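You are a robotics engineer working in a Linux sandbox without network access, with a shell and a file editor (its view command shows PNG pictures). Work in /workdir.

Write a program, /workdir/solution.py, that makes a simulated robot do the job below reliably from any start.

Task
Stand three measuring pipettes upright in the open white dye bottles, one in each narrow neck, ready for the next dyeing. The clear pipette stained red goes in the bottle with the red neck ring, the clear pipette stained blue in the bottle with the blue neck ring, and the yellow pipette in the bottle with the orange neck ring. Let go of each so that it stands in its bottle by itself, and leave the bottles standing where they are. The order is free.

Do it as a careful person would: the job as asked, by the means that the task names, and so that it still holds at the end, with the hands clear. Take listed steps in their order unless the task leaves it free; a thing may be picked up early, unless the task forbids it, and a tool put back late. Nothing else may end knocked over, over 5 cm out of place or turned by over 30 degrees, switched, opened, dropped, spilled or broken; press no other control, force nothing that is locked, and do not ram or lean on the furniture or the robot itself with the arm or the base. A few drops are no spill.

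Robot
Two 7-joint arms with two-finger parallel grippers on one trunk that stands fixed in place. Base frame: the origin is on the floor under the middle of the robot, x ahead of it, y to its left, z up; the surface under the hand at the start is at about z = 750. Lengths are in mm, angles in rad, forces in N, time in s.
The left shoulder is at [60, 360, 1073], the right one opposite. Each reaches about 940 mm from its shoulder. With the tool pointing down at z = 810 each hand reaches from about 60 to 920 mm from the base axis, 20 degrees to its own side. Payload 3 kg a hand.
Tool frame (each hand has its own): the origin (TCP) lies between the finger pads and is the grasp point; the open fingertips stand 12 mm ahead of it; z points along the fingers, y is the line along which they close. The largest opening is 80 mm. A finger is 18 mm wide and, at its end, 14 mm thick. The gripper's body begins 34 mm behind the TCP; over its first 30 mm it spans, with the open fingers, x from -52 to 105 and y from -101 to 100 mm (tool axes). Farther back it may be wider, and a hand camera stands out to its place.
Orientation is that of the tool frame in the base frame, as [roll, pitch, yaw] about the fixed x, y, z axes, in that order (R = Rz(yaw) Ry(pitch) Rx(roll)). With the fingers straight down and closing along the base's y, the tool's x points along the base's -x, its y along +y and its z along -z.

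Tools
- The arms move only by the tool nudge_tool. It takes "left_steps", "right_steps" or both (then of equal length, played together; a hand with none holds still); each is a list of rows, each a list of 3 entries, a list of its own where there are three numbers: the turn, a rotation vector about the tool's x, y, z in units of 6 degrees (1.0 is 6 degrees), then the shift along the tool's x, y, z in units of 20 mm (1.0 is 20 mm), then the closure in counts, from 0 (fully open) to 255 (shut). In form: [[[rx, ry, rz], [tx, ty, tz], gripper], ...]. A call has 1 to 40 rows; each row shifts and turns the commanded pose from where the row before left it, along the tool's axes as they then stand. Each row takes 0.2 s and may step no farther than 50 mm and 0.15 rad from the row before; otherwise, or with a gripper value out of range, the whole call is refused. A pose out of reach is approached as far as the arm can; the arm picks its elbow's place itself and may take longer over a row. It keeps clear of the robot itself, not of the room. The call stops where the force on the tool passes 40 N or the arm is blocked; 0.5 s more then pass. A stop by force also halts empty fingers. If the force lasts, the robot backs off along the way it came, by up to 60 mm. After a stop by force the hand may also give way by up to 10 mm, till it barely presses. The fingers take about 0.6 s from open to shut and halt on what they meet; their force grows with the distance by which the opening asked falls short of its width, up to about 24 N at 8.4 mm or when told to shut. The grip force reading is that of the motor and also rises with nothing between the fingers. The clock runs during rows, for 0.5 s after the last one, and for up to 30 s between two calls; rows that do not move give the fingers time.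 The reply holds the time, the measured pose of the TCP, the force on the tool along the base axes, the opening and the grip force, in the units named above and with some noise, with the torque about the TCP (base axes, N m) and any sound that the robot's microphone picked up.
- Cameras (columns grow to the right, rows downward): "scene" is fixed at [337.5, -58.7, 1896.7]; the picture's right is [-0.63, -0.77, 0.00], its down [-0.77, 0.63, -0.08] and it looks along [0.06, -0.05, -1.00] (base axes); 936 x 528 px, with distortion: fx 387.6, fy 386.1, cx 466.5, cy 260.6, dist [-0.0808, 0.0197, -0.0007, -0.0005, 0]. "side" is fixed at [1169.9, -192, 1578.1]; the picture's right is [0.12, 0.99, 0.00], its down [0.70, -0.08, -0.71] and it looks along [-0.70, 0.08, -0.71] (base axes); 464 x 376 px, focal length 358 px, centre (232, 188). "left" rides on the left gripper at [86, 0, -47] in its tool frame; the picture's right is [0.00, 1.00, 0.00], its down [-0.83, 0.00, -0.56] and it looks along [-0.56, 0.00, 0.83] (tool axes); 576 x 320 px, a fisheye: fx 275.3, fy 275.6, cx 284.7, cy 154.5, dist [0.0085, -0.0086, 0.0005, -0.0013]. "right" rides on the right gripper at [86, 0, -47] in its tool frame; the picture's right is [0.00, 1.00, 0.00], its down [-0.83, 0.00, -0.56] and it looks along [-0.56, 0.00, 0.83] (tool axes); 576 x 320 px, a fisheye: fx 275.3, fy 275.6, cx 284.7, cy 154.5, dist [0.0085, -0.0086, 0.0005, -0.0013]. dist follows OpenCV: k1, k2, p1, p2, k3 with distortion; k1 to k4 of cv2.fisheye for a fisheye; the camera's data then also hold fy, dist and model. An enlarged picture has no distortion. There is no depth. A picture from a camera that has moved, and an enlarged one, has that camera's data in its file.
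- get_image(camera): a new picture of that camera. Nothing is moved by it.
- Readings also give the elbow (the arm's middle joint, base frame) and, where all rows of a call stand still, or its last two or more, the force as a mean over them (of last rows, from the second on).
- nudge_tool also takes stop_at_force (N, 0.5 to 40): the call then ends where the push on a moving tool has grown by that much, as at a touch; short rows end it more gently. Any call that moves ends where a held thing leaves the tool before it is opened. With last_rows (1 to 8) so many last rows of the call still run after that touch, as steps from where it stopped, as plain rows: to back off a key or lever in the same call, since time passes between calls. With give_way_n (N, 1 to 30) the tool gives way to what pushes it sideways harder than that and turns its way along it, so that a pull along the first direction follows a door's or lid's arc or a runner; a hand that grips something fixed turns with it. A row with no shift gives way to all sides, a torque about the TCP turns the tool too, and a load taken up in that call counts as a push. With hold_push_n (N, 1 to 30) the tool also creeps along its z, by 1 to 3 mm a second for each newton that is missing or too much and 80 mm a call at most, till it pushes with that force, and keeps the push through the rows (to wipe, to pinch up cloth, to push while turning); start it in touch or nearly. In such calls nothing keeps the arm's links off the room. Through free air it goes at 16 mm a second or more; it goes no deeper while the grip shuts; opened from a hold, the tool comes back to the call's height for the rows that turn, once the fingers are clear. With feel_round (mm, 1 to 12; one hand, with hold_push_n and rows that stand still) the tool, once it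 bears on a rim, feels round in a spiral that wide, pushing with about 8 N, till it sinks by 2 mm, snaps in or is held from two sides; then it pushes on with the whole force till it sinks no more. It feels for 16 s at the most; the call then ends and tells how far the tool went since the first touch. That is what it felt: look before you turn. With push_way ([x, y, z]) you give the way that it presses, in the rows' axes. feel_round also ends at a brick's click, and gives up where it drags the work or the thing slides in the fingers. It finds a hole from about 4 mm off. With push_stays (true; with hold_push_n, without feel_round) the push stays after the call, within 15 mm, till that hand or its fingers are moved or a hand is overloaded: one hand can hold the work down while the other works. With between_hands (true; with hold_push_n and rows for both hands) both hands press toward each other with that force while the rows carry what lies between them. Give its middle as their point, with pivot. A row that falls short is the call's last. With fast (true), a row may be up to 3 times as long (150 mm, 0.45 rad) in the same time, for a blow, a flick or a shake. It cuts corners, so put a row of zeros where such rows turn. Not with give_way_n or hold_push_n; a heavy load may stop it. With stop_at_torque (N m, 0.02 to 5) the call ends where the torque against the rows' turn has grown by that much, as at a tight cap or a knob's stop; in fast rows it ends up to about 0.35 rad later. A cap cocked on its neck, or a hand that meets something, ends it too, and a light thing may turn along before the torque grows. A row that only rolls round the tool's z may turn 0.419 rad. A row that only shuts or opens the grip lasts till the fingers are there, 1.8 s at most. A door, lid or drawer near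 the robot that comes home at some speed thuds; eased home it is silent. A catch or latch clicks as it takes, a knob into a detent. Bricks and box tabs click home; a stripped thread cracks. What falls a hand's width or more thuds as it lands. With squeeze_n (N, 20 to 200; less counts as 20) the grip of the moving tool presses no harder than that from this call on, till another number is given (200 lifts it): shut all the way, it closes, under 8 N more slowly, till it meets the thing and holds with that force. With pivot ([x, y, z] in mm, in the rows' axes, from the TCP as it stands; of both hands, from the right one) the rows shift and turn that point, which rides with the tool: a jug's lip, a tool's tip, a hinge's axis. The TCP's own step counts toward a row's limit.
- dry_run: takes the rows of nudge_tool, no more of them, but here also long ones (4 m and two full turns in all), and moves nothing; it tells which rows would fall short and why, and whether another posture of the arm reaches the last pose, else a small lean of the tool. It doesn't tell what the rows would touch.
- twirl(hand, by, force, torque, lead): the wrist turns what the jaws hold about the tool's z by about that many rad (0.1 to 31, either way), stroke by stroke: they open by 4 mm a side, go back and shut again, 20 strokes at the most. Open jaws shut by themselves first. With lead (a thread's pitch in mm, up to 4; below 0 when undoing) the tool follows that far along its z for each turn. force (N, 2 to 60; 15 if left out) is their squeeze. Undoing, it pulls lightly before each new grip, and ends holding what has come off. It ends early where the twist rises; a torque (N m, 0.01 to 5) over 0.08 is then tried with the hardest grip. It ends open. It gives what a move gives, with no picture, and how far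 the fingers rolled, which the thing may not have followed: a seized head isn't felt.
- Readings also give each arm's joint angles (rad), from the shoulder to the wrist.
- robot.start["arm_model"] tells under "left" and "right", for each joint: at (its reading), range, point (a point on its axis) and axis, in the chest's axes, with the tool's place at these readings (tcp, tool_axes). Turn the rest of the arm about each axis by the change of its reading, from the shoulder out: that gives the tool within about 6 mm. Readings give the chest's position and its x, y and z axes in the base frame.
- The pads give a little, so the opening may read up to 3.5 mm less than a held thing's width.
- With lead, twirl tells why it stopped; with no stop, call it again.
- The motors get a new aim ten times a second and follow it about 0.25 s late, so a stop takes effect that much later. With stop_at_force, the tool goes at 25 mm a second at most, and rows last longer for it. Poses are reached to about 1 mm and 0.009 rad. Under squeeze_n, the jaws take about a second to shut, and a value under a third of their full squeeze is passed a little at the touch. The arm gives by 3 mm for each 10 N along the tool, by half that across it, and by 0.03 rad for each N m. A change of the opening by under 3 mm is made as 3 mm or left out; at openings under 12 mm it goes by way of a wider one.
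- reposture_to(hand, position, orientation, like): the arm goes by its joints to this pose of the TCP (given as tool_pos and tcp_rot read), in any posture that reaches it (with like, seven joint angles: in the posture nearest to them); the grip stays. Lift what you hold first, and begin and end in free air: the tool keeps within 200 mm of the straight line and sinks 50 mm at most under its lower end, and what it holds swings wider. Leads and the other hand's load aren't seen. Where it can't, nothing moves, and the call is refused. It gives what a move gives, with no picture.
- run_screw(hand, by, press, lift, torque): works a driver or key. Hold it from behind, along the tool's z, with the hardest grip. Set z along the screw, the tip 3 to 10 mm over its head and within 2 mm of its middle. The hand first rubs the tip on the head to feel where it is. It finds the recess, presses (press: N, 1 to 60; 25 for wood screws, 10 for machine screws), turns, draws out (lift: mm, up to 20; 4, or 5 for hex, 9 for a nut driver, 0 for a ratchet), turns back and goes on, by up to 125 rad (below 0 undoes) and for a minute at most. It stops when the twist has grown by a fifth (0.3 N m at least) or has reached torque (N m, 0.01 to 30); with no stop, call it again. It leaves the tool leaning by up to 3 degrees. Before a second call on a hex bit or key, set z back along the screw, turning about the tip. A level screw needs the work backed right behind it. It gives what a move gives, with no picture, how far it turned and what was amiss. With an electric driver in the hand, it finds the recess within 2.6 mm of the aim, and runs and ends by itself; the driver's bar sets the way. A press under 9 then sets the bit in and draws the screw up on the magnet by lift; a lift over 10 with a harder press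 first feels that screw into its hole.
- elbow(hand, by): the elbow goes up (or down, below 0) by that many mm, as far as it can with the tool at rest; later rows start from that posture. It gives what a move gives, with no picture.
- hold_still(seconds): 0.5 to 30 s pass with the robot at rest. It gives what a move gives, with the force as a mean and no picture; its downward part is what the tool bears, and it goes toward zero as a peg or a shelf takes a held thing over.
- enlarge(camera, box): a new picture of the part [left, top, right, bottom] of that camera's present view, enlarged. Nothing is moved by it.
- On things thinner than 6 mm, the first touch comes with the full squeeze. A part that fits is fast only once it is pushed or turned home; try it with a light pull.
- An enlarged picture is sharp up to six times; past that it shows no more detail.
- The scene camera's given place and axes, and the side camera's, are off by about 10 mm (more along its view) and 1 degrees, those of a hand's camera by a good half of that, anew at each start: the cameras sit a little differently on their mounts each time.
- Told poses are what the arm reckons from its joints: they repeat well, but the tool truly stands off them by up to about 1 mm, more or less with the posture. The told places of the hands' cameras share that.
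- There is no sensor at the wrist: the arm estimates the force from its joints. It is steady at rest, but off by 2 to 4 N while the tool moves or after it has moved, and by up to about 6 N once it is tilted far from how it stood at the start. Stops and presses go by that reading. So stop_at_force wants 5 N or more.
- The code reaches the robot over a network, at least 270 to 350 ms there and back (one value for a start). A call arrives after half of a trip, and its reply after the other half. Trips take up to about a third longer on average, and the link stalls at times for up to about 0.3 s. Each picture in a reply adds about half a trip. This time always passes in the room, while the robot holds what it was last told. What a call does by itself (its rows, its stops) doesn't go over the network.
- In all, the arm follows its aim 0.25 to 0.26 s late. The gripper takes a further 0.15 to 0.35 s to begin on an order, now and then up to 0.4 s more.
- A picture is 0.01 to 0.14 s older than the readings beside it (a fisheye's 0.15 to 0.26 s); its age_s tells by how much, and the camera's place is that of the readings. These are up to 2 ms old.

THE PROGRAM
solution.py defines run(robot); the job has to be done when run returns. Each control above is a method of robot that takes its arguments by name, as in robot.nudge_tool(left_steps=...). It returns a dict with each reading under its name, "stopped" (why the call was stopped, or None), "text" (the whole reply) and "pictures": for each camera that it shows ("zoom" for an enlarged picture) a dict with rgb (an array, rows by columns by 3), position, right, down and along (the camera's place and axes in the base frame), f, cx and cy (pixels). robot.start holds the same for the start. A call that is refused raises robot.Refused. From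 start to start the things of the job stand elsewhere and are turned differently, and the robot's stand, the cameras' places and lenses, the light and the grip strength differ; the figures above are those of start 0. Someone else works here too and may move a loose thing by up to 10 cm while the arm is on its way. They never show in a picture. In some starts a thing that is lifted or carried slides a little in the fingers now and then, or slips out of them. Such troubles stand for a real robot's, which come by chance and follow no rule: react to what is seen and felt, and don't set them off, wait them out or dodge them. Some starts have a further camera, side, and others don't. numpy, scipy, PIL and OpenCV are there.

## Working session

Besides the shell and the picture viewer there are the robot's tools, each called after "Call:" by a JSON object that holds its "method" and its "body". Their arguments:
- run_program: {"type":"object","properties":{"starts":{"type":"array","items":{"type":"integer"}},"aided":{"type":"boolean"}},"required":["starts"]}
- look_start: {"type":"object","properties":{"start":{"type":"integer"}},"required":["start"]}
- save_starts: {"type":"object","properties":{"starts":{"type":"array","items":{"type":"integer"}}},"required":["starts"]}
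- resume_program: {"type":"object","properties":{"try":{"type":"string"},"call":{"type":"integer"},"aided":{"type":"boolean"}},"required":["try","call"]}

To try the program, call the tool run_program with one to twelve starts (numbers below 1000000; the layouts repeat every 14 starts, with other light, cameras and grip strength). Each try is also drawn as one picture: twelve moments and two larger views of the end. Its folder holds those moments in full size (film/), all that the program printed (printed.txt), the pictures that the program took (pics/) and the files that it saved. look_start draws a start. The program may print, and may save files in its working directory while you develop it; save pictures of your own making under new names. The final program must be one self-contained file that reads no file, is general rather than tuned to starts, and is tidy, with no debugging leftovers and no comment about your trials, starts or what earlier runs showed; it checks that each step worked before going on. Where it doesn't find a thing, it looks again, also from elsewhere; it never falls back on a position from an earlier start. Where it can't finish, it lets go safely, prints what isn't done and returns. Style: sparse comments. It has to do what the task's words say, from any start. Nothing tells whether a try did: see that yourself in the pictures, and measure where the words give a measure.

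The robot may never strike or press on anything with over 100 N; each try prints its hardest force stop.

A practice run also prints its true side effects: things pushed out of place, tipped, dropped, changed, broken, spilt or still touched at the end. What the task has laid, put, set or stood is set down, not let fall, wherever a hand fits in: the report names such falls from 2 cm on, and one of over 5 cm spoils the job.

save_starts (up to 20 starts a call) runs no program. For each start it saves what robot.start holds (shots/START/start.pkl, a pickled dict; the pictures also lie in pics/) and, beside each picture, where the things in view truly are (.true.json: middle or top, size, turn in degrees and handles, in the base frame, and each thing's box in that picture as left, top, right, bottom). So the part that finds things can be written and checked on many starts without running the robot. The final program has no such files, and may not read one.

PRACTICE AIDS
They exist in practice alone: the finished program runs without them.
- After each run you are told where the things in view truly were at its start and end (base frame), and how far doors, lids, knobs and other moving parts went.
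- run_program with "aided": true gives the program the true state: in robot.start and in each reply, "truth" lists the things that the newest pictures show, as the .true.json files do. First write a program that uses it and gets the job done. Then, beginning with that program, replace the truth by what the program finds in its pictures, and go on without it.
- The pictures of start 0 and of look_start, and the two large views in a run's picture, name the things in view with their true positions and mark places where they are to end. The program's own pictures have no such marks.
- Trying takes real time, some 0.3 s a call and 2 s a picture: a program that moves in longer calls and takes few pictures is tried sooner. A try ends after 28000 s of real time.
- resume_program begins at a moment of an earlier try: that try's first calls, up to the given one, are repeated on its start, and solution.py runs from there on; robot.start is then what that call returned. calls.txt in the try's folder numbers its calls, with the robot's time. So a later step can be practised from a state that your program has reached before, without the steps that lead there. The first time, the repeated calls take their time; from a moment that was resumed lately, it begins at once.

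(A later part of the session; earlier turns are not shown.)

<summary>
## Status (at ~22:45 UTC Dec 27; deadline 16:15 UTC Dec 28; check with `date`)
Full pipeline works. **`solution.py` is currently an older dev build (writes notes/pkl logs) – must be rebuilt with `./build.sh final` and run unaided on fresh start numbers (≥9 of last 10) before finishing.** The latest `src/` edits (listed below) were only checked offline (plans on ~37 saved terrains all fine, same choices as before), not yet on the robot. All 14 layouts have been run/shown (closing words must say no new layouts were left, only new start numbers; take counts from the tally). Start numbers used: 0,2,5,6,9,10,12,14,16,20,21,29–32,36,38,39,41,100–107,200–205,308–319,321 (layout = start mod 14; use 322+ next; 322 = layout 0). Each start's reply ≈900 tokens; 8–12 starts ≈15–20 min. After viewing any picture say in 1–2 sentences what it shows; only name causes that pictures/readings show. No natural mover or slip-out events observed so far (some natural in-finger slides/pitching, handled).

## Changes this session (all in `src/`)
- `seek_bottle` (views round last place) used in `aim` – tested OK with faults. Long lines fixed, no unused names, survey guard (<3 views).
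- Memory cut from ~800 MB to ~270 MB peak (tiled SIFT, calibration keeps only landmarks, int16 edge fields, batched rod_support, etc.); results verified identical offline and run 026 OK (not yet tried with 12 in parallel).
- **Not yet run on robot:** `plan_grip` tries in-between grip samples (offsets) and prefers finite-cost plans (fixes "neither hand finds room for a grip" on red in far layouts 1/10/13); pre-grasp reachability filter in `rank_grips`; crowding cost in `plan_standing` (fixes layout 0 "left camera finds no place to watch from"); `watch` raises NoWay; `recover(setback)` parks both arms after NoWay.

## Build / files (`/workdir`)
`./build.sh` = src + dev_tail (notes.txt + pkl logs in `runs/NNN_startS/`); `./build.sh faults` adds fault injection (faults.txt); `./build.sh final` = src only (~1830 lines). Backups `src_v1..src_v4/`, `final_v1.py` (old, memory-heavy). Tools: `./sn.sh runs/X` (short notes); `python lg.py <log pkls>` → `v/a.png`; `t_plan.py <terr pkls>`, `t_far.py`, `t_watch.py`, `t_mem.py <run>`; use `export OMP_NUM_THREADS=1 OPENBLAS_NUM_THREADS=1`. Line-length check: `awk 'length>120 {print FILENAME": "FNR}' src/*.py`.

```bash
cd /workdir && cp -r src src_v5 && ./build.sh final && wc -l solution.py && cat src/10_base.py src/20_body.py src/30_view.py
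```

```text
1874 solution.py
"""Stand the red, blue and yellow pipettes in their dye bottles. Lengths in mm, angles in rad."""
import collections
import contextlib
import itertools

import cv2
import numpy as np
from scipy import fft
from scipy.spatial.transform import Rotation

SIDES = ("left", "right")
OTHER = {"left": "right", "right": "left"}
UP = np.array([0.0, 0.0, 1.0])
TABLE = 750.0
rad = np.radians

# Pipette: radius against the place along its axis, from the tip (-74) to the bulb's end (74).
PROFILE = np.array([(-74, 1.1), (-66, 1.65), (-56, 2.8), (-48, 3.45), (-42, 3.7), (29, 3.7), (33, 5.1),
                    (36, 6.2), (40, 6.6), (66, 6.6), (70, 5.7), (73, 3.5), (74, 1.2)])
HALF = 74.0
BULB_FROM, BULB, CAP = 34.0, 54.0, 67.5

# Bottle: radii, and depths under its rim.
BOTTLE_HEIGHT, BOTTLE_DEPTH = 116.0, 112.0
BORE, NECK, RING, BODY = 11.6, 13.0, 15.6, 21.7
RING_DROP, SHOULDER_DROP = 17.3, 40.0

# By the pipette's colour: the hues of its stain, and of its bottle's ring, which is orange for the yellow one.
COLOURS = ("yellow", "red", "blue")
STAIN_HUES = {"red": (-40, 2), "blue": (188, 240), "yellow": (38, 76)}
RING_HUES = {"red": (-30, 8), "blue": (198, 245), "yellow": (13, 38)}

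# A squeeze on the bulb would squirt out the dye, so these are held by the stem till the tip is in the bottle.
WET = ("red", "blue")

# Handling: where the bulb is held, finger openings, the lengths of the short straight moves, and forces.
BULB_GRIP = 56.0
TAKING_OPENING, RELEASE_OPENING = 36.0, 48.0
APPROACH, HOVER, ENTRY = 24.0, 22.0, 40.0
RETREAT = np.array([(0, 0), (25, 0), (50, 0), (85, 30), (120, 60), (155, 90)])
SEATED = BOTTLE_DEPTH - 2
SQUEEZE, TOUCH, BUMP = 20, 6, 9
HANDOVER_COST = 2.0

Grip = collections.namedtuple("Grip", "cost p R inward opening load kind")
Hold = collections.namedtuple("Hold", "cost p R q depth")


class Setback(Exception):
    """A step did not work out; the caller looks again and plans anew."""


class NoWay(Setback):
    """A move was not made, since no free way leads there."""


def unit(v):
    v = np.asarray(v, float)
    return v / np.maximum(np.linalg.norm(v, axis=-1, keepdims=True), 1e-9)


def turn(vector):
    return Rotation.from_rotvec(vector).as_matrix()


def turn_between(a, b):
    normal = np.cross(a, b)
    return turn(unit(normal) * np.arctan2(np.linalg.norm(normal), np.dot(a, b)))


def heading(azimuth, elevation=0.0):
    azimuth, elevation = np.broadcast_arrays(azimuth, elevation)
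    return np.stack([np.cos(azimuth) * np.cos(elevation), np.sin(azimuth) * np.cos(elevation),
                     np.sin(elevation)], -1)


def across(axis):
    """Two unit vectors square to the axis, the first of them level."""
    first = unit(np.cross(UP if abs(axis[2]) < 0.95 else [1.0, 0.0, 0.0], axis))
    return first, np.cross(axis, first)


def grid(*ranges):
    return np.array(list(itertools.product(*ranges)), float)


def radius_at(u):
    return np.interp(u, *PROFILE.T)


class Rod:
    """A pipette's pose: its middle, and its axis from the tip to the bulb."""

    def __init__(self, middle, axis, score=0.0):
        self.middle, self.axis, self.score = np.asarray(middle, float), unit(axis), score

    def at(self, u):
        return self.middle + np.multiply.outer(u, self.axis)

    def place_of(self, point):
        return (point - self.middle) @ self.axis

    def to_tool(self, p, R):
        return Rod(R.T @ (self.middle - p), R.T @ self.axis, self.score)

    def from_tool(self, p, R):
        return Rod(p + R @ self.middle, R @ self.axis, self.score)

    def distance(self, other):
        ends = np.array([-HALF, HALF])
        return np.linalg.norm(self.at(ends) - other.at(ends), axis=1).max()


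# ---------------------------------------------------------------- the robot's body

def finger_boxes(opening):
    """Boxes are rows of (x0, x1, y0, y1, z0, z1) in the tool frame."""
    w = opening / 2
    one = np.array([(-9, 9, w, w + 14, -9, 12), (-10, 10, w + 6, w + 19, -12, -5),
                    (-11, 11, w + 7, w + 27, -34, -12)], float)
    return np.vstack([one, one[:, [0, 1, 3, 2, 4, 5]] * [1, 1, -1, -1, 1, 1]])


PALM_BOXES = np.array([(-21, 21, -102, 102, -108, -34), (-53, -21, -17, 17, -84, -34),
                       (72, 108, -17, 17, -88, -43), (21, 72, -7, 7, -98, -62),
                       (-36, 36, -100, 100, -160, -110), (-47, 47, -47, 47, -290, -100)], float)


def box_skin(boxes, step):
    points = []
    for box in boxes:
        ticks = [np.linspace(lo, hi, int(np.ceil((hi - lo) / step)) + 1) for lo, hi in box.reshape(3, 2)]
        cloud = grid(*ticks)
        points.append(cloud[((cloud == box[0::2]) | (cloud == box[1::2])).any(1)])
    return np.vstack(points)


def box_distance(points, boxes):
    out = np.maximum(np.maximum(boxes[:, 0::2] - points[..., None, :], points[..., None, :] - boxes[:, 1::2]), 0)
    return np.linalg.norm(out, axis=-1).min(-1)


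PALM_SKIN = np.vstack([box_skin(PALM_BOXES[:4], 9), box_skin(PALM_BOXES[4:], 30)])
HAND_BALLS = np.array([(0, y, -72, 44) for y in (-70, -25, 25, 70)] + [(0, y, -10, 26) for y in (-35, 0, 35)]
                      + [(88, 0, -65, 30), (0, -55, -120, 45), (0, 55, -120, 45)]
                      + [(0, 0, z, 52) for z in (-140, -190, -240)], float)


def finger_skin(opening, closed=None):
    """Points on the fingers, and with closed on all that they sweep while shutting so far."""
    openings = [opening] if closed is None else np.linspace(closed, opening, 3)
    return np.vstack([box_skin(finger_boxes(width), 4.5) for width in openings])


def hand_boxes(opening):
    return np.vstack([finger_boxes(opening), PALM_BOXES])


def place(p, R, points):
    """Tool-frame points in the base frame, for a batch of poses."""
    return p[:, None] + points @ R.transpose(0, 2, 1)


class Arm:
    def __init__(self, start, side):
        model = start["arm_model"][side]
        origin, axes = np.array(start["chest position"]), np.array(start["chest axes"])
        self.side = side
        self.zero = np.array(model["at"])
        self.low, self.high = np.array(model["range"]).T
        self.points = np.array(model["point"]) @ axes + origin
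        self.axes = unit(np.array(model["axis"]) @ axes)
        self.cross = np.array([np.cross(np.eye(3), a) for a in self.axes])
        self.tcp = np.array(model["tcp"]) @ axes + origin
        self.tool = Rotation.from_matrix((np.array(model["tool_axes"]) @ axes).T).as_matrix()
        self.shoulder, self.mast = self.points[0], (origin - 120 * axes[0])[:2]
        self.opening = 80.0
        self.load = None
        self.read(start)

    def read(self, reply):
        self.p = np.array(reply[self.side + "_tool_pos"], float)
        self.R = Rotation.from_euler("xyz", reply[self.side + "_tcp_rot"]).as_matrix()
        self.q = np.array(reply[self.side + "_joint angles"], float)
        self.width = reply[self.side + "_grip_width"]

    def holds(self):
        return self.opening == 0 and 3.5 < self.width < 2 * radius_at(BULB) + 4

    def held(self):
        return self.load.from_tool(self.p, self.R)

    def forward(self, q):
        """Tool places and turns, and the joints' points and axes, for a batch of postures."""
        q = np.atleast_2d(q)
        R, t = np.tile(np.eye(3), (len(q), 1, 1)), np.zeros((len(q), 3))
        points, axes = [], []
        for i, K in enumerate(self.cross):
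            points.append(R @ self.points[i] + t)
            axes.append(R @ self.axes[i])
            angle = (q[:, i] - self.zero[i])[:, None, None]
            R = R @ (np.eye(3) + np.sin(angle) * K + (1 - np.cos(angle)) * (K @ K))
            t = points[-1] - R @ self.points[i]
        return R @ self.tcp + t, R @ self.tool, np.stack(points, 1), np.stack(axes, 1)

    def inverse(self, p, R, q, rounds=50, margin=0.12):
        """Damped least squares from the postures q; gives the postures and whether they arrived."""
        q = np.array(q, float)
        low, high = self.low + margin, self.high - margin
        low[3] = max(low[3], 0.62)
        q = np.clip(q, low, high)
        p, R = np.broadcast_to(p, (len(q), 3)), np.broadcast_to(R, (len(q), 3, 3))
        busy = np.arange(len(q))
        for _ in range(rounds):
            now, turned, points, axes = self.forward(q[busy])
            error = np.hstack([(p[busy] - now) / 300,
                               Rotation.from_matrix(R[busy] @ turned.transpose(0, 2, 1)).as_rotvec()])
            far = np.linalg.norm(error, axis=1) > 1.5e-3
            busy, error = busy[far], error[far]
            if not len(busy):
                break
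            J = np.concatenate([np.cross(axes, now[:, None] - points) / 300, axes], 2)[far]
            pull = (J @ error[..., None])[..., 0]
            J = J * ~((q[busy] <= low) & (pull < 0) | (q[busy] >= high) & (pull > 0))[..., None]
            step = (J @ np.linalg.solve(J.transpose(0, 2, 1) @ J + 1e-3 * np.eye(6), error[..., None]))[..., 0]
            step *= np.minimum(1, 0.4 / (np.abs(step).max(1, keepdims=True) + 1e-9))
            q[busy] = np.clip(q[busy] + step, low, high)
        arrived = np.ones(len(q), bool)
        arrived[busy] = False
        return q, arrived

    def seeds(self, p, R):
        """For each pose, a few elbow-up postures that roughly face it."""
        wrist = p - 200 * R[:, :, 2] - self.shoulder
        facing = np.arctan2(wrist[:, 1], wrist[:, 0]) * np.sign(self.axes[0, 2])
        q = np.zeros((len(p), 4, 7)) + [0, 0.1, 0, 2.0, 0, 1.0, 0]
        q[:, :, 0] = facing[:, None]
        q[:, :, 6] = [-2.9, -0.8, 1.3, 0]
        q[:, 3] = self.q
        return q

    def strain(self, q):
        """How awkward postures are: near a joint's end, stretched, or with the elbow swung out."""
        room = np.minimum(q - self.low, self.high - q)
        return ((np.maximum(0.5 - room, 0) ** 2).sum(1) * 8 + np.maximum(1.1 - q[:, 3], 0) ** 2 * 4
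                + 0.25 * q[:, 2] ** 2 + 0.1 * q[:, 4] ** 2)

    def balls(self, q, with_load=False):
        """The arm, the hand and what it holds as spheres: centres for each posture, and radii."""
        p, R, points, axes = self.forward(q)
        shoulder, upper, elbow, wrist = (points[:, i] for i in (0, 2, 3, 4))
        links = [(shoulder - 280 * UP, 90), (shoulder - 150 * UP, 85), (shoulder - 65 * axes[:, 1], 85),
                 (shoulder + 65 * axes[:, 1], 85), ((shoulder + upper) / 2, 70), (upper, 70), (elbow, 80),
                 (0.7 * elbow + 0.3 * wrist, 70), (0.45 * elbow + 0.55 * wrist, 75), (0.22 * elbow + 0.78 * wrist, 80),
                 (wrist - 55 * axes[:, 5], 62), (wrist + 55 * axes[:, 5], 62)]
        hand = HAND_BALLS
        if with_load and self.load:
            hand = np.vstack([hand, np.column_stack([self.load.at(np.linspace(-HALF, HALF, 7)), np.full(7, 8)])])
        centres = np.concatenate([np.stack([c for c, _ in links], 1), place(p, R, hand[:, :3])], 1)
        return centres, np.concatenate([[r for _, r in links], hand[:, 3]])


# Where in the list of an arm's spheres the forearm, the hand and the load begin.
FOREARM, HAND, LOAD = 6, 12, 12 + len(HAND_BALLS)


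def arms_gap(arm, q, other, other_q, hands=True):
    """The least gap between the two arms; without hands, the one between the two hands is left out."""
    (a, ra), (b, rb) = arm.balls(q, with_load=True), other.balls(other_q, with_load=True)
    gaps = np.linalg.norm(a[:, :, None] - b[:, None], axis=-1) - ra[:, None] - rb
    if not hands:
        gaps[:, HAND:, HAND:] = np.inf
    return gaps.min((1, 2))


def own_gap(arm, q):
    """The least gap to the mast between the arms, and between the hand and its own arm's base and upper arm."""
    centres, radii = arm.balls(q)
    gaps = np.linalg.norm(centres[:, HAND:, None] - centres[:, None, :FOREARM], axis=-1)
    mast = np.linalg.norm(centres[..., :2] - arm.mast, axis=-1) - radii - 90
    return np.minimum((gaps - radii[HAND:, None] - radii[:FOREARM]).min((1, 2)), mast.min(1))


# ---------------------------------------------------------------- pictures

# Edge fields are kept as 16-bit numbers, with this for full strength.
FULL_EDGE = 30000


class Camera:
    """A hand's camera: where it is told to sit, and the corrections found by calibration."""

    def __init__(self, shot, arm):
        self.lens = {key: shot[key] for key in ("f", "cx", "cy")}
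        self.size = np.array(shot["rgb"].shape[1::-1])
        self.offset = arm.R.T @ (shot["position"] - arm.p)
        self.axes = arm.R.T @ np.column_stack([shot["right"], shot["down"], shot["along"]])
        self.axes = Rotation.from_matrix(self.axes).as_matrix()
        self.error = np.zeros(6)
        self.gains = np.ones(3)

    def corrected(self, position, axes):
        return position + axes @ self.error[:3], axes @ turn(self.error[3:])

    def box_round(self, arm, points, margin=0.0):
        """The square of the fisheye picture that holds these points."""
        d = (np.atleast_2d(points) - arm.p - arm.R @ self.offset) @ (arm.R @ self.axes)
        side = np.maximum(np.hypot(d[:, 0], d[:, 1]), 1e-6)
        pixels = d[:, :2] * (self.lens["f"] * np.arctan2(side, d[:, 2]) / side)[:, None]
        pixels += [self.lens["cx"], self.lens["cy"]]
        half = np.ptp(pixels, axis=0).max() / 2 + margin * self.lens["f"] / np.linalg.norm(d, axis=1).mean()
        half = np.clip(half, 40, self.size[1] / 2 - 12)
        middle = np.clip((pixels.min(0) + pixels.max(0)) / 2, half, self.size - half - 1)
        return [int(v) for v in (*(middle - half), *(middle + half))]


class View:
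    """An enlarged, and so undistorted, picture from a hand's camera."""

    def __init__(self, shot, camera, tool, opening):
        self.camera, self.raw = camera, shot["rgb"]
        self.f, self.centre = shot["f"], np.array([shot["cx"], shot["cy"]])
        self.told = np.array(shot["position"], float)
        self.told_axes = Rotation.from_matrix(
            np.column_stack([shot["right"], shot["down"], shot["along"]])).as_matrix()
        self.tool, self.opening = tool, opening
        self.settle()

    def settle(self):
        """Apply the camera's calibration."""
        self.position, self.axes = self.camera.corrected(self.told, self.told_axes)
        self.fields = {}
        self.seen = np.ones(self.raw.shape[:2], np.uint8)
        p, R = self.tool
        for box in finger_boxes(self.opening) + [-2, 2, 0, 2, 0, 2]:
            corners = self.project(p + grid(*box.reshape(3, 2)) @ R.T)
            cv2.fillConvexPoly(self.seen, cv2.convexHull(corners.astype(np.int32)), 0)

    @property
    def rgb(self):
        return self.raw * self.camera.gains.astype(np.float32)

    def project(self, points):
        d = (points - self.position) @ self.axes
        return self.centre + self.f * d[..., :2] / np.maximum(d[..., 2:], 1.0)

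    def rays(self, pixels):
        """Directions in the camera's own axes."""
        return unit(np.concatenate([(pixels - self.centre) / self.f, np.ones((len(pixels), 1))], 1))

    def pixel_size(self, point):
        return (point - self.position) @ self.axes[:, 2] / self.f

    def sample(self, image, points):
        return pick(image, self.project(points))

    def colours(self, points):
        return self.sample(self.raw, points) * self.camera.gains

    def shows(self, points):
        return self.sample(self.seen, points) > 0

    def edges(self, blur):
        """The edge field, smoothed over that many pixels."""
        blur = round(2 * blur) / 2
        if blur not in self.fields:
            field = edge_field(self.rgb) if blur == 0 else cv2.GaussianBlur(self.edges(0), (0, 0), blur)
            self.fields[blur] = field * self.seen[..., None]
        return self.fields[blur]

    def footprint(self, z):
        """The bounds (x0, y0, x1, y1) of what the picture shows of a level plane."""
        rays = self.rays(grid((0, self.raw.shape[1]), (0, self.raw.shape[0]))) @ self.axes.T
        corners = self.position + rays * ((z - self.position[2]) / np.minimum(rays[:, 2:], -0.25))
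        return np.concatenate([corners[:, :2].min(0), corners[:, :2].max(0)])

    def homography(self, z):
        """From x and y on a level plane to pixels."""
        K = np.array([[self.f, 0, self.centre[0]], [0, self.f, self.centre[1]], [0, 0, 1]])
        return K @ self.axes.T @ np.column_stack([[1, 0, 0], [0, 1, 0], z * UP - self.position])

    def flatten(self, image, bounds, z, cell):
        """The image as seen from above on a level plane; columns run along x and rows along y."""
        size = tuple(int(n) for n in (np.array(bounds[2:]) - bounds[:2]) / cell)
        return warp(image, self.homography(z) @ [[cell, 0, bounds[0]], [0, cell, bounds[1]], [0, 0, 1]], size)


def disc(radius):
    return cv2.getStructuringElement(cv2.MORPH_ELLIPSE, (2 * radius + 1, 2 * radius + 1))


def peaks(image, window, least, count):
    """Column and row of the highest local maxima."""
    y, x = np.nonzero((image == cv2.dilate(image, np.ones((window, window), np.uint8))) & (image > least))
    return np.column_stack([x, y])[np.argsort(-image[y, x])[:count]]


def warp(image, source_of, size):
    return cv2.warpPerspective(image, source_of, size, flags=cv2.INTER_LINEAR | cv2.WARP_INVERSE_MAP)


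def pick(image, pixels):
    """The image's values at these pixels; zero outside."""
    flat = pixels.reshape(-1, 2).astype(np.float32)
    padded = np.vstack([flat, np.zeros((-len(flat) % 1024, 2), np.float32)]).reshape(-1, 1024, 2)
    values = cv2.remap(image, padded, None, cv2.INTER_LINEAR)
    return values.reshape(-1, *image.shape[2:])[:len(flat)].reshape(pixels.shape[:-1] + image.shape[2:])


def edge_field(rgb):
    """For each pixel the doubled angle of the colour gradient, as a vector that saturates at FULL_EDGE."""
    field, energy = np.zeros(rgb.shape[:2] + (2,), np.float32), np.zeros(rgb.shape[:2], np.float32)
    for channel in np.moveaxis(rgb, 2, 0):
        smooth = cv2.GaussianBlur(np.sqrt(channel + 8) * 16, (0, 0), 0.9)
        gx, gy = (cv2.Sobel(smooth, cv2.CV_32F, *order, scale=1 / 8) for order in ((1, 0), (0, 1)))
        field[..., 0] += gx * gx - gy * gy
        field[..., 1] += 2 * gx * gy
        energy += gx * gx + gy * gy
    floor = max(8 * np.percentile(energy[energy > 0], 30), 4.0)
    field *= FULL_EDGE / (cv2.dilate(energy, disc(2)) + floor)[..., None]
    return field.astype(np.int16)
```

```bash
cd /workdir && cat src/60_motion.py src/70_plans.py
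```

```text
# ---------------------------------------------------------------- moving and looking

class Body:
    """Both arms with their cameras; every move is checked against the terrain and the other arm."""

    def __init__(self, robot):
        self.robot = robot
        self.arms = {side: Arm(robot.start, side) for side in SIDES}
        self.cameras = {side: Camera(robot.start["pictures"][side], self.arms[side]) for side in SIDES}
        self.terrain = Terrain()
        self.random = np.random.default_rng(0)

    def other(self, arm):
        return self.arms[OTHER[arm.side]]

    def call(self, control, **arguments):
        try:
            reply = getattr(self.robot, control)(**arguments)
        except self.robot.Refused as refusal:
            raise NoWay(f"{control} was refused: {refusal}") from None
        for arm in self.arms.values():
            arm.read(reply)
        return reply

    def nudge(self, arm, steps, **options):
        closure = int(round(255 * (1 - arm.opening / 80)))
        rows = [[[float(v) for v in spin / rad(6)], [float(v) for v in shift / 20], closure] for spin, shift in steps]
        return self.call("nudge_tool", **{arm.side + "_steps": rows}, **options)

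    def slide(self, arm, p, R=None, step=30.0, touch=None):
        """Move the tool in a straight line; says whether it got there."""
        R = arm.R if R is None else R
        spin, shift = Rotation.from_matrix(arm.R.T @ R).as_rotvec(), arm.R.T @ (p - arm.p)
        count = min(int(max(np.linalg.norm(shift) / step, np.linalg.norm(spin) / 0.1)) + 1, 40)
        steps = [(spin / count, turn(-spin * i / count) @ shift / count) for i in range(count)]
        reply = self.nudge(arm, steps, **({"stop_at_force": touch} if touch else {}))
        return not reply["stopped"] and np.linalg.norm(arm.p - p) < 4

    def grip(self, arm, opening):
        arm.opening = opening
        still = [(np.zeros(3), np.zeros(3))]
        self.nudge(arm, still * (6 if opening == 0 else 2), squeeze_n=SQUEEZE)

    def room(self, arm, q, other_q=None):
        """The least clearance that postures leave for a move through free air, above where a bottle might stand."""
        other = self.other(arm)
        centres, radii = arm.balls(q, with_load=True)
        over_bottles = centres[..., 2] - TABLE - BOTTLE_HEIGHT
        above = np.minimum(self.terrain.clearance(centres, 50), over_bottles) - radii
        above[:, LOAD:] = np.minimum(self.terrain.clearance(centres, 16), over_bottles)[:, LOAD:]
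        gap = arms_gap(arm, q, other, other.q if other_q is None else other_q)
        return np.min([above[:, FOREARM:].min(1), own_gap(arm, q), gap - 10], axis=0)

    def link_room(self, arm, q):
        """The least clearance of the forearm and wrist, for postures with the hand down among the things."""
        centres, radii = arm.balls(q)
        return (self.terrain.clearance(centres, 50) - radii)[:, FOREARM:HAND].min(1)

    def skin_room(self, p, R, skin, reach):
        return self.terrain.clearance(place(p, R, skin), reach).min(1)

    def postures(self, arm, p, R):
        """For each pose the most comfortable posture and its cost, infinite where there is none."""
        seeds = arm.seeds(p, R)
        count = seeds.shape[1]
        q, arrived = arm.inverse(np.repeat(p, count, 0), np.repeat(R, count, 0), seeds.reshape(-1, 7))
        cost = np.where(arrived & (own_gap(arm, q) > 0), arm.strain(q) + 0.08 * np.abs(q - arm.q).sum(1), np.inf)
        best = cost.reshape(-1, count).argmin(1) + count * np.arange(len(p))
        return q[best], cost[best]

    def route(self, arm, goal):
        """Postures that lead to the goal by straight joint moves, or None."""
        start_room, goal_room = self.room(arm, np.array([arm.q, goal]))

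        def free(a, b):
            q = np.linspace(a, b, int(np.abs(b - a).max() / 0.04) + 2)
            need = np.minimum(15.0, np.minimum(start_room - 3 + 60 * np.abs(q - arm.q).max(1),
                                               goal_room - 3 + 60 * np.abs(q - goal).max(1)))
            return (self.room(arm, q) >= need).all()

        def detour(spread):
            share = self.random.uniform(0.1, 0.9, (300, 1))
            vias = share * arm.q + (1 - share) * goal + self.random.normal([0, -0.2, 0, 0, 0, 0, 0], spread, (300, 7))
            vias = np.clip(vias, arm.low + 0.2, arm.high - 0.2)
            vias = vias[(self.room(arm, vias) > 30) & (vias[:, 3] > 0.8)]
            vias = vias[np.argsort(np.linalg.norm(vias - arm.q, axis=1) + np.linalg.norm(vias - goal, axis=1))][:60]
            firsts = [via for via in vias if free(arm.q, via)]
            for via in firsts:
                if free(via, goal):
                    return [via, goal]
            lasts = [via for via in vias if free(via, goal)]
            return next(([a, b, goal] for a in firsts[:8] for b in lasts[:8] if free(a, b)), None)

        return [goal] if free(arm.q, goal) else detour(0.35) or detour(0.6)

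    def swing(self, arm, goal):
        """Go to a posture through free air, in legs short enough to stay near a straight line."""
        route = self.route(arm, goal)
        if route is None:
            raise NoWay(f"the {arm.side} arm has no free way")
        for posture in route:
            start = arm.q
            for legs in range(1, 6):
                path = arm.forward(np.linspace(start, posture, 8 * legs + 1))[0]
                bows = [path[i:i + 9] - np.linspace(path[i], path[i + 8], 9) for i in range(0, 8 * legs, 8)]
                if np.linalg.norm(bows, axis=-1).max() < 100 and np.min(bows, (0, 1))[2] > -30:
                    break
            for q in np.linspace(start, posture, legs + 1)[1:]:
                p, R = arm.forward(q)[:2]
                reply = self.call("reposture_to", hand=arm.side, position=p[0].tolist(), like=q.tolist(),
                                  orientation=Rotation.from_matrix(R[0]).as_euler("xyz").tolist())
                if reply["stopped"]:
                    raise Setback(f"the {arm.side} arm was stopped: {reply['stopped']}")

    def go(self, arm, p, R, extra=0.0, reserved=()):
        """Go to the cheapest of these poses that has room, also for postures reserved for the other arm."""
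        q, cost = self.postures(arm, p, R)
        for other_q in (self.other(arm).q, *reserved):
            cost[self.room(arm, q, other_q) < 10] = np.inf
        for i in np.argsort(cost + extra)[:min(np.isfinite(cost).sum(), 6)]:
            with contextlib.suppress(NoWay):
                self.swing(arm, q[i])
                return True
        return False

    def standoff(self, arm, p, R, q, way):
        """The nearest posture with free air round it, straight along that way from the pose; or None."""
        distances = np.arange(0, 261, 20.0)
        postures, arrived = arm.inverse(p + distances[:, None] * way, R, np.tile(q, (len(distances), 1)))
        good = np.minimum.accumulate(arrived) & (self.room(arm, postures) > 14)
        return postures[good.argmax()] if good.any() else None

    def withdraw(self, arm, way=UP):
        """Slide out into free air."""
        if self.room(arm, arm.q[None])[0] < 8:
            posture = self.standoff(arm, arm.p, arm.R, arm.q, way)
            self.slide(arm, arm.p + 60 * way if posture is None else arm.forward(posture)[0][0], step=20.0)

    def park(self, arm):
        spots = arm.shoulder + grid((330, 400), np.sign(arm.shoulder[1]) * np.array([180, 110]), (170, 240))
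        if np.linalg.norm(spots - arm.p, axis=1).min() > 20:
            self.go(arm, spots, np.tile(np.diag([-1.0, 1.0, -1.0]), (len(spots), 1, 1)), 0.2 * np.arange(len(spots)))

    def camera_poses(self, arm, target, eyes, spins):
        """Tool poses that put the camera at each eye, facing the target, for each spin about the line of sight."""
        camera = self.cameras[arm.side]
        eyes, spins = np.repeat(eyes, len(spins), 0), np.tile(spins, len(eyes))
        along = unit(target - eyes)
        right = unit(np.cross(heading(spins) - 0.5 * along * [0, 0, 1], along))
        R = np.stack([right, np.cross(along, right), along], -1) @ turn([rad(-6), 0, 0]) @ camera.axes.T
        return eyes - R @ camera.offset, R

    def look_from(self, arm, target, eyes, extra, spins=rad(np.arange(0, 360, 30)), reserved=()):
        """Bring the camera to the cheapest of these eyes; says whether there was one."""
        if arm.opening < 80:
            self.grip(arm, 80.0)
        p, R = self.camera_poses(arm, target, eyes, spins)
        return len(eyes) > 0 and self.go(arm, p, R, np.repeat(extra, len(spins)), reserved)

    def snap(self, arm, points, margin=0.0):
        camera = self.cameras[arm.side]
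        reply = self.robot.enlarge(camera=arm.side, box=camera.box_round(arm, points, margin))
        return View(reply["pictures"]["zoom"], camera, (arm.p, arm.R), arm.width)


# ---------------------------------------------------------------- choosing grips and poses

def grips_on(rod, u, slant, roll, flip):
    """Tool poses that pinch the pipette at u, and the ways of approach square to it.

    At no slant the fingers point along the pipette to its tip, with no roll they come from above,
    and with a positive flip the camera is on the tip's side."""
    u, slant, roll, flip = (np.asarray(part, float)[:, None] for part in np.broadcast_arrays(u, slant, roll, flip))
    level, upper = across(rod.axis)
    inward = -np.cos(roll) * upper - np.sin(roll) * level
    z = np.sin(slant) * inward - np.cos(slant) * rod.axis
    x = -flip * (np.sin(slant) * rod.axis + np.cos(slant) * inward)
    return rod.at(u[:, 0]), np.stack([x, np.cross(z, x), z], -1), inward


def poses_holding(load, middles, axes, spins):
    """Tool poses that give a held pipette these middles and axes, each with its spin about the axis."""
    middles, axes, spins = np.broadcast_arrays(middles, axes, np.asarray(spins)[:, None])
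    R = turn(axes * spins) @ np.array([turn_between(load.axis, axis) for axis in axes])
    return middles - R @ load.middle, R


def by_stem(load):
    return load.place_of(np.zeros(3)) < BULB_FROM + 4


def way_out(load):
    """Places in the tool frame along which the open hand leaves the pipette: straight back, then slanting up."""
    return RETREAT @ np.array([unit(load.axis * load.axis[2] - UP), load.axis])


def hands_gap(p, R):
    """The gap between one hand and the other at these poses in its tool frame, with the fingers open or shut."""
    fingers = np.vstack([finger_boxes(TAKING_OPENING), finger_boxes(6)])
    skin, boxes = np.vstack([box_skin(PALM_BOXES, 45), box_skin(fingers, 14)]), np.vstack([PALM_BOXES, fingers])
    return np.minimum(box_distance(place(p, R, skin), boxes), box_distance((skin - p[:, None]) @ R, boxes)).min(1)


def second_grips(load):
    """Where the other hand can take a held pipette by its bulb: poses in the holder's tool frame, and costs."""
    rolls = rad(np.arange(0, 360, 30))
    u, slant, roll, flip = np.vstack([grid((58, 66), [0], rolls, [1]), grid([60], [rad(40)], rolls, (1, -1))]).T
    level, upper = across(load.axis)
    p, R, _ = grips_on(load, u, slant, np.arctan2(level[1], upper[1]) + roll, flip)
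    gaps = np.min([hands_gap(p - shift, R) - np.linalg.norm(shift) / 20
                   for shift in (-40 * load.axis, *way_out(load))], axis=0)
    cost = 0.5 * np.abs(np.sin(roll)) + 0.3 * slant + 0.04 * (u - 58) + 0.1 * np.maximum(16 - gaps, 0)
    return p[gaps > 6], R[gaps > 6], cost[gaps > 6]


class Planner(Body):
    """Chooses among sampled poses by cost; after setbacks the costs are jittered so that other ones get a turn."""

    def __init__(self, robot):
        super().__init__(robot)
        self.jitter = 0.0

    def shaken(self, cost):
        return cost + self.jitter * self.random.random(cost.shape)

    def working_postures(self, arm, p, R):
        q, cost = self.postures(arm, p, R)
        return q, np.where(self.link_room(arm, q) > 5, cost, np.inf)

    def plan_standing(self, arm, load, colour):
        """The best pose with the pipette on the bottle's floor or, if it is held by the stem, part way in."""
        depth, slack = (ENTRY, ENTRY - 14) if by_stem(load) else (SEATED, 12)
        p, R = poses_holding(load, self.terrain.bottles[colour] + (HALF - depth) * UP, UP, rad(np.arange(0, 360, 15)))
        short = np.maximum(3 - self.skin_room(p, R, finger_skin(RELEASE_OPENING, 6), 2), 0)
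        for shift in way_out(load)[:None if by_stem(load) else 1]:
            short = np.maximum(short, 6 - self.skin_room(p + R @ shift, R, PALM_SKIN, 6))
        p, R, short = (part[short < slack] for part in (p + short[:, None] * UP, R, short))
        if not len(p):
            return None
        q, cost = self.working_postures(arm, p, R)
        cost[~arm.inverse(p + 135 * UP, R, q)[1]] = np.inf
        cost += 0.05 * np.clip(15 - self.skin_room(p, R, PALM_SKIN, 20), 0, 20) + 2 * short / slack
        crowding = 450 - np.linalg.norm((p - 200 * R[:, :, 2] - self.other(arm).shoulder)[:, :2], axis=1)
        cost += np.maximum(crowding, 0) / 200
        cost += np.clip(np.linalg.norm(R - arm.R, axis=(1, 2)), 0, 0.3) * (load is arm.load)
        return self.best_hold(arm, load, colour, map(Hold, self.shaken(cost), p, R, q, depth - short))

    def plan_offer(self, arm, load, colour):
        """The best pose for passing the pipette to the other hand in free air."""
        x, z, lean, spins = grid((450, 550), (TABLE + 260, TABLE + 330), rad([0, 30, 55]), rad(np.arange(0, 360, 30))).T
        axes = heading(-np.sign(arm.shoulder[1]) * np.pi / 2, np.pi / 2 - lean)
        p, R = poses_holding(load, np.column_stack([x, 0 * x, z]), axes, spins)
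        q, cost = self.postures(arm, p, R)
        cost = np.where(self.room(arm, q) > 14, cost + (z - z.min()) / 200, np.inf)
        return self.best_hold(arm, load, colour, map(Hold, self.shaken(cost), p, R, q, itertools.repeat(None)))

    def best_hold(self, arm, load, colour, holds):
        """The cheapest of these; for a pipette held by the stem the other hand's taking it counts too."""
        holds = sorted((hold for hold in holds if hold.cost < np.inf), key=lambda hold: hold.cost)
        if not holds or not by_stem(load):
            return next(iter(holds), None)
        best, grips = None, self.taking_grips(arm, load, colour, holds[0].depth)
        for hold in holds:
            if best and hold.cost > best.cost - 1:
                break
            taking = self.plan_taking(arm, load, hold, grips)
            if taking and (not best or hold.cost + taking.cost < best.cost):
                best = hold._replace(cost=hold.cost + taking.cost)
        return best

    def taking_grips(self, giver, load, colour, depth):
        """The other hand's grips on the bulb; away from the bottle they bear the cost of getting there."""
        p, R, cost = second_grips(load)
        if depth is None:
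            loads = [load.to_tool(*pose) for pose in zip(p, R)]
            kinds = [tuple(taken.axis.round(1)) for taken in loads]
            onward = {kind: self.standing_cost(self.other(giver), taken, colour)
                      for kind, taken in dict(zip(kinds, loads)).items()}
            cost = cost + [onward[kind] for kind in kinds]
        return p, R, cost

    def plan_taking(self, giver, load, hold, grips):
        """The pose in which the other hand takes the bulb from the giver, who then backs out of its way."""
        taker = self.other(giver)
        path = hold.p + way_out(load) @ hold.R.T
        out, reached = giver.inverse(path[[2, -1]], hold.R, [hold.q] * 2)
        if (not len(grips[2]) or not reached.all() or own_gap(giver, out).min() < 0
                or self.link_room(giver, out).min() < 5 or self.skin_room(path, hold.R[None], PALM_SKIN, 6).min() < 4):
            return None
        p, R = hold.p + grips[0] @ hold.R.T, hold.R @ grips[1]
        q, cost = self.postures(taker, p, R)
        seated = p if hold.depth is None else p - (SEATED - hold.depth) * UP
        low, reached = taker.inverse(seated, R, q, rounds=12)
        high, reached_high = taker.inverse(p + 100 * hold.R @ load.axis, R, q, rounds=12)
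        gap = np.min([arms_gap(taker, own, giver, other[None], hands=False)
                      for own, other in ((q, hold.q), (high, hold.q), (q, out[0]), (q, out[1]))], axis=0)
        clear = (reached & reached_high & (gap > 15) & (self.link_room(taker, low) > 5)
                 & (self.skin_room(seated, R, PALM_SKIN, 6) > 6))
        cost = self.shaken(np.where(clear, cost + grips[2] + np.maximum(50 - gap, 0) / 50, np.inf))
        best = cost.argmin()
        return Hold(cost[best], p[best], R[best], q[best], hold.depth) if cost[best] < np.inf else None

    def standing_cost(self, arm, load, colour):
        """What it costs to stand the pipette, allowing that a bulb may pitch a little in the fingers."""
        if by_stem(load):
            plan = (self.plan_standing if colour in WET else self.plan_offer)(arm, load, colour)
            return plan.cost + HANDOVER_COST if plan else np.inf
        spins = turn(np.outer(rad([0, -8, 8]), [0, 1, 0]))
        plans = [self.plan_standing(arm, load.from_tool(np.zeros(3), spin), colour) for spin in spins]
        return np.mean([plan.cost if plan else 8.0 for plan in plans]) if plans[0] else np.inf

    def swivels_freely(self, rod, u, skew):
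        """Whether the pipette has room to turn on the table about the place u."""
        places = np.arange(-HALF, HALF + 1, 4.0)
        swept = rod.at(u) + (rod.at(places) - rod.at(u)) @ turn(np.outer(np.linspace(0, -skew, 16), UP))
        return self.terrain.clearance(swept, 10).min() > -4

    def free_grips(self, rod, wet, offset):
        """Grips on a lying pipette that leave the hand clear; one that is skewed swivels it as the fingers shut."""
        lying = rod.at(BULB)[2] < TABLE + 13
        rolls = rad([0, -4, 4] if lying else [0, -12, 12, -24, 24, -36, 36])
        rows = grid(np.arange(-48, 13, 10), rad([60, 68, 76, 90, 105, 120]), rolls, (1, -1))
        if not wet:
            rows = np.vstack([rows, grid([BULB_GRIP], rad([30, 45, 60, 75, 90]), rolls, (1, -1))])
        rows += offset
        u, slant, roll, _ = rows.T
        centres, square, square_inward = grips_on(rod, *rows.T)
        styles = [(34.0, 0.0, 0.0), (24.0, 0.0, 0.2 if wet else 0.5)]
        if lying:
            styles += [(34 + 0.3 * abs(skew), rad(skew), 0.5 + abs(skew) / 30) for skew in (-42, -30, -15, 15, 30, 42)]
        found = []
        for opening, skew, surcharge in styles:
            R, inward = turn(skew * UP) @ square, square_inward @ turn(skew * UP).T
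            skin = np.vstack([finger_skin(opening), finger_skin(2 * radius_at(BULB))])
            needed, wanted = ((gap - self.skin_room(centres, R, skin, reach)) / -inward[:, 2]
                              for gap, reach in ((0.5, 2), (4, 6)))
            shallow = np.maximum(needed, np.clip(wanted, 0, 5))
            bite = 12 * np.sin(slant) + 9 * np.abs(np.cos(slant)) - shallow
            p = centres - shallow[:, None] * inward
            for i in np.nonzero(bite > np.where(u > BULB_FROM, 3.8, 2.4))[0]:
                path, turns = p[i] - np.outer((0, APPROACH / 2, APPROACH), inward[i]), np.tile(R[i], (3, 1, 1))
                load = rod.to_tool(centres[i] - shallow[i] * square_inward[i], square[i])
                if (self.skin_room(path, turns, PALM_SKIN, 4).min() < 3
                        or self.skin_room(path[1:], turns[1:], skin, 2).min() < 1
                        or box_distance(load.at(np.linspace(-HALF, HALF, 38)), PALM_BOXES).min() < 10
                        or skew and not self.swivels_freely(rod, u[i], skew)):
                    continue
                tight = (np.clip(10 - self.skin_room(path[:1], turns[:1], PALM_SKIN, 12)[0], 0, 15) / 15
                         + np.clip(wanted[i] - shallow[i], 0, 10) / 7)
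                cost = surcharge + tight + 0.25 * max(8 - bite[i], 0) + 1.5 * roll[i] ** 2
                found.append(Grip(cost, p[i], R[i], inward[i], opening, load, tuple(rows[i, [0, 1, 3]])))
        return found

    def rank_grips(self, rod, colour, offset=0.0):
        """Rows of (cost up to the bottle, own cost, hand, grip, posture), the cheapest first."""
        grips, options = self.free_grips(rod, colour in WET, offset), []
        for arm in self.arms.values() if grips else ():
            p, R, inward = (np.array(part) for part in zip(*((g.p, g.R, g.inward) for g in grips)))
            q, cost = self.working_postures(arm, p, R)
            cost[~arm.inverse(p - APPROACH * inward, R, q, rounds=20)[1]] = np.inf
            cost = self.shaken(cost + [grip.cost for grip in grips])
            options += [(cost[i], arm, grips[i], q[i]) for i in np.nonzero(np.isfinite(cost))[0]]
        onward, rows = {}, []
        options.sort(key=lambda option: option[0] + HANDOVER_COST * by_stem(option[2].load))
        for cost, arm, grip, q in options:
            key = arm.side, grip.kind
            alike = sum(side == arm.side and kind[1:] == grip.kind[1:] and known < np.inf
                        for (side, kind), known in onward.items())
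            least = cost + (HANDOVER_COST + 1) * by_stem(grip.load)
            if key not in onward and alike < 2 and least < min((row[0] for row in rows), default=np.inf):
                onward[key] = self.standing_cost(arm, grip.load, colour)
            rows.append((cost + onward.get(key, np.inf), cost, arm, grip, q))
        return sorted(rows, key=lambda row: row[:2])

    def plan_grip(self, rod, colour):
        """The hand, the grip and the posture above it that lead to the bottle most easily.

        If no sampled grip leads there, those between the samples are tried; failing that, any grip will do."""
        makeshifts = []
        for roll, slant, u in grid(rad([0, 6]), rad([0, -4]), (0, 5)):
            for cost, _, arm, grip, q in self.rank_grips(rod, colour, (u, slant, roll, 0))[:25]:
                arm.load = grip.load
                posture = self.standoff(arm, grip.p - APPROACH * grip.inward, grip.R, q, UP)
                arm.load = None
                if posture is not None and self.route(arm, posture) is not None:
                    if cost < np.inf:
                        return arm, grip, posture
                    makeshifts.append((arm, grip, posture))
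                    break
        if not makeshifts:
            raise Setback("neither hand finds room for a grip on the pipette")
        return makeshifts[0]

    def free_sites(self, count):
        """Middles and axes for a pipette on bare table beyond the bottles, with room for a hand to take it again."""
        terrain, front = self.terrain, min(rim[0] for rim in self.terrain.bottles.values()) - BODY
        middles = self.random.uniform((front, -450, TABLE), (front + 450, 450, TABLE), (20000, 3))
        axes = heading(self.random.uniform(0, 2 * np.pi, len(middles)), rad(2))
        frames = np.stack([axes, np.cross(UP, axes)], 1)
        own, palm = (middles[:, None] + points @ frames
                     for points in (grid(np.linspace(-HALF, HALF, 9), [0]), grid((0, BULB), range(-100, 101, 25))))
        rough = terrain.heights(20)[terrain.cells(own)].max(1) - TABLE - 6
        crowded = terrain.heights(30)[terrain.cells(palm)].max(1) - TABLE - 35
        cost = np.maximum(rough, 0) / 2 + np.clip(crowded, 0, 20) / 3 + 100 * (own[..., 0].min(1) < front)
        few = np.argsort(cost)[:count]
        return middles[few], axes[few], cost[few]

    def layings(self, arm):
        """Poses with the held pipette low over free sites, each with a posture in free air above it."""
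        middles, axes, site_cost = self.free_sites(100)
        site, spins, rise = grid(range(len(middles)), rad(np.arange(0, 360, 20)), (0, 0.15)).T
        site = site.astype(int)
        p, R = poses_holding(arm.load, middles[site], unit(axes[site] + np.outer(rise, UP)), spins)
        lift = -np.min([self.skin_room(p, R, arm.load.at(np.arange(-HALF, HALF + 1, 4.0)), 10) - 4,
                        self.skin_room(p, R, finger_skin(30, 6), 4) - 1,
                        self.skin_room(p, R, PALM_SKIN, 10) - 4], axis=0)
        few = np.argsort(site_cost[site] + lift / 4)[:200]
        site, lift, p, R = site[few], lift[few], p[few] + lift[few, None] * UP, R[few]
        q, cost = self.working_postures(arm, p, R)
        cost += site_cost[site] + lift / 4
        while np.isfinite(cost).any():
            i = cost.argmin()
            cost[site == site[i]] = np.inf
            posture = self.standoff(arm, p[i], R[i], q[i], UP)
            if posture is not None and self.route(arm, posture) is not None:
                yield p[i], R[i], posture

    def plan_laying(self, arm, colour):
        """The best way to lay the held pipette down, if possible so that it can be taken on to its bottle."""
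        options = list(itertools.islice(self.layings(arm), 8))
        if not options:
            raise Setback("the hand reaches no free place to lay the pipette")
        for p, R, posture in options:
            laid = arm.load.from_tool(p, R)
            laid = Rod(np.append(laid.middle[:2], TABLE + 6), laid.axis * [1, 1, 0])
            if any(np.isfinite(row[0]) for row in self.rank_grips(laid, colour)):
                return p, R, posture
        return options[0]
```

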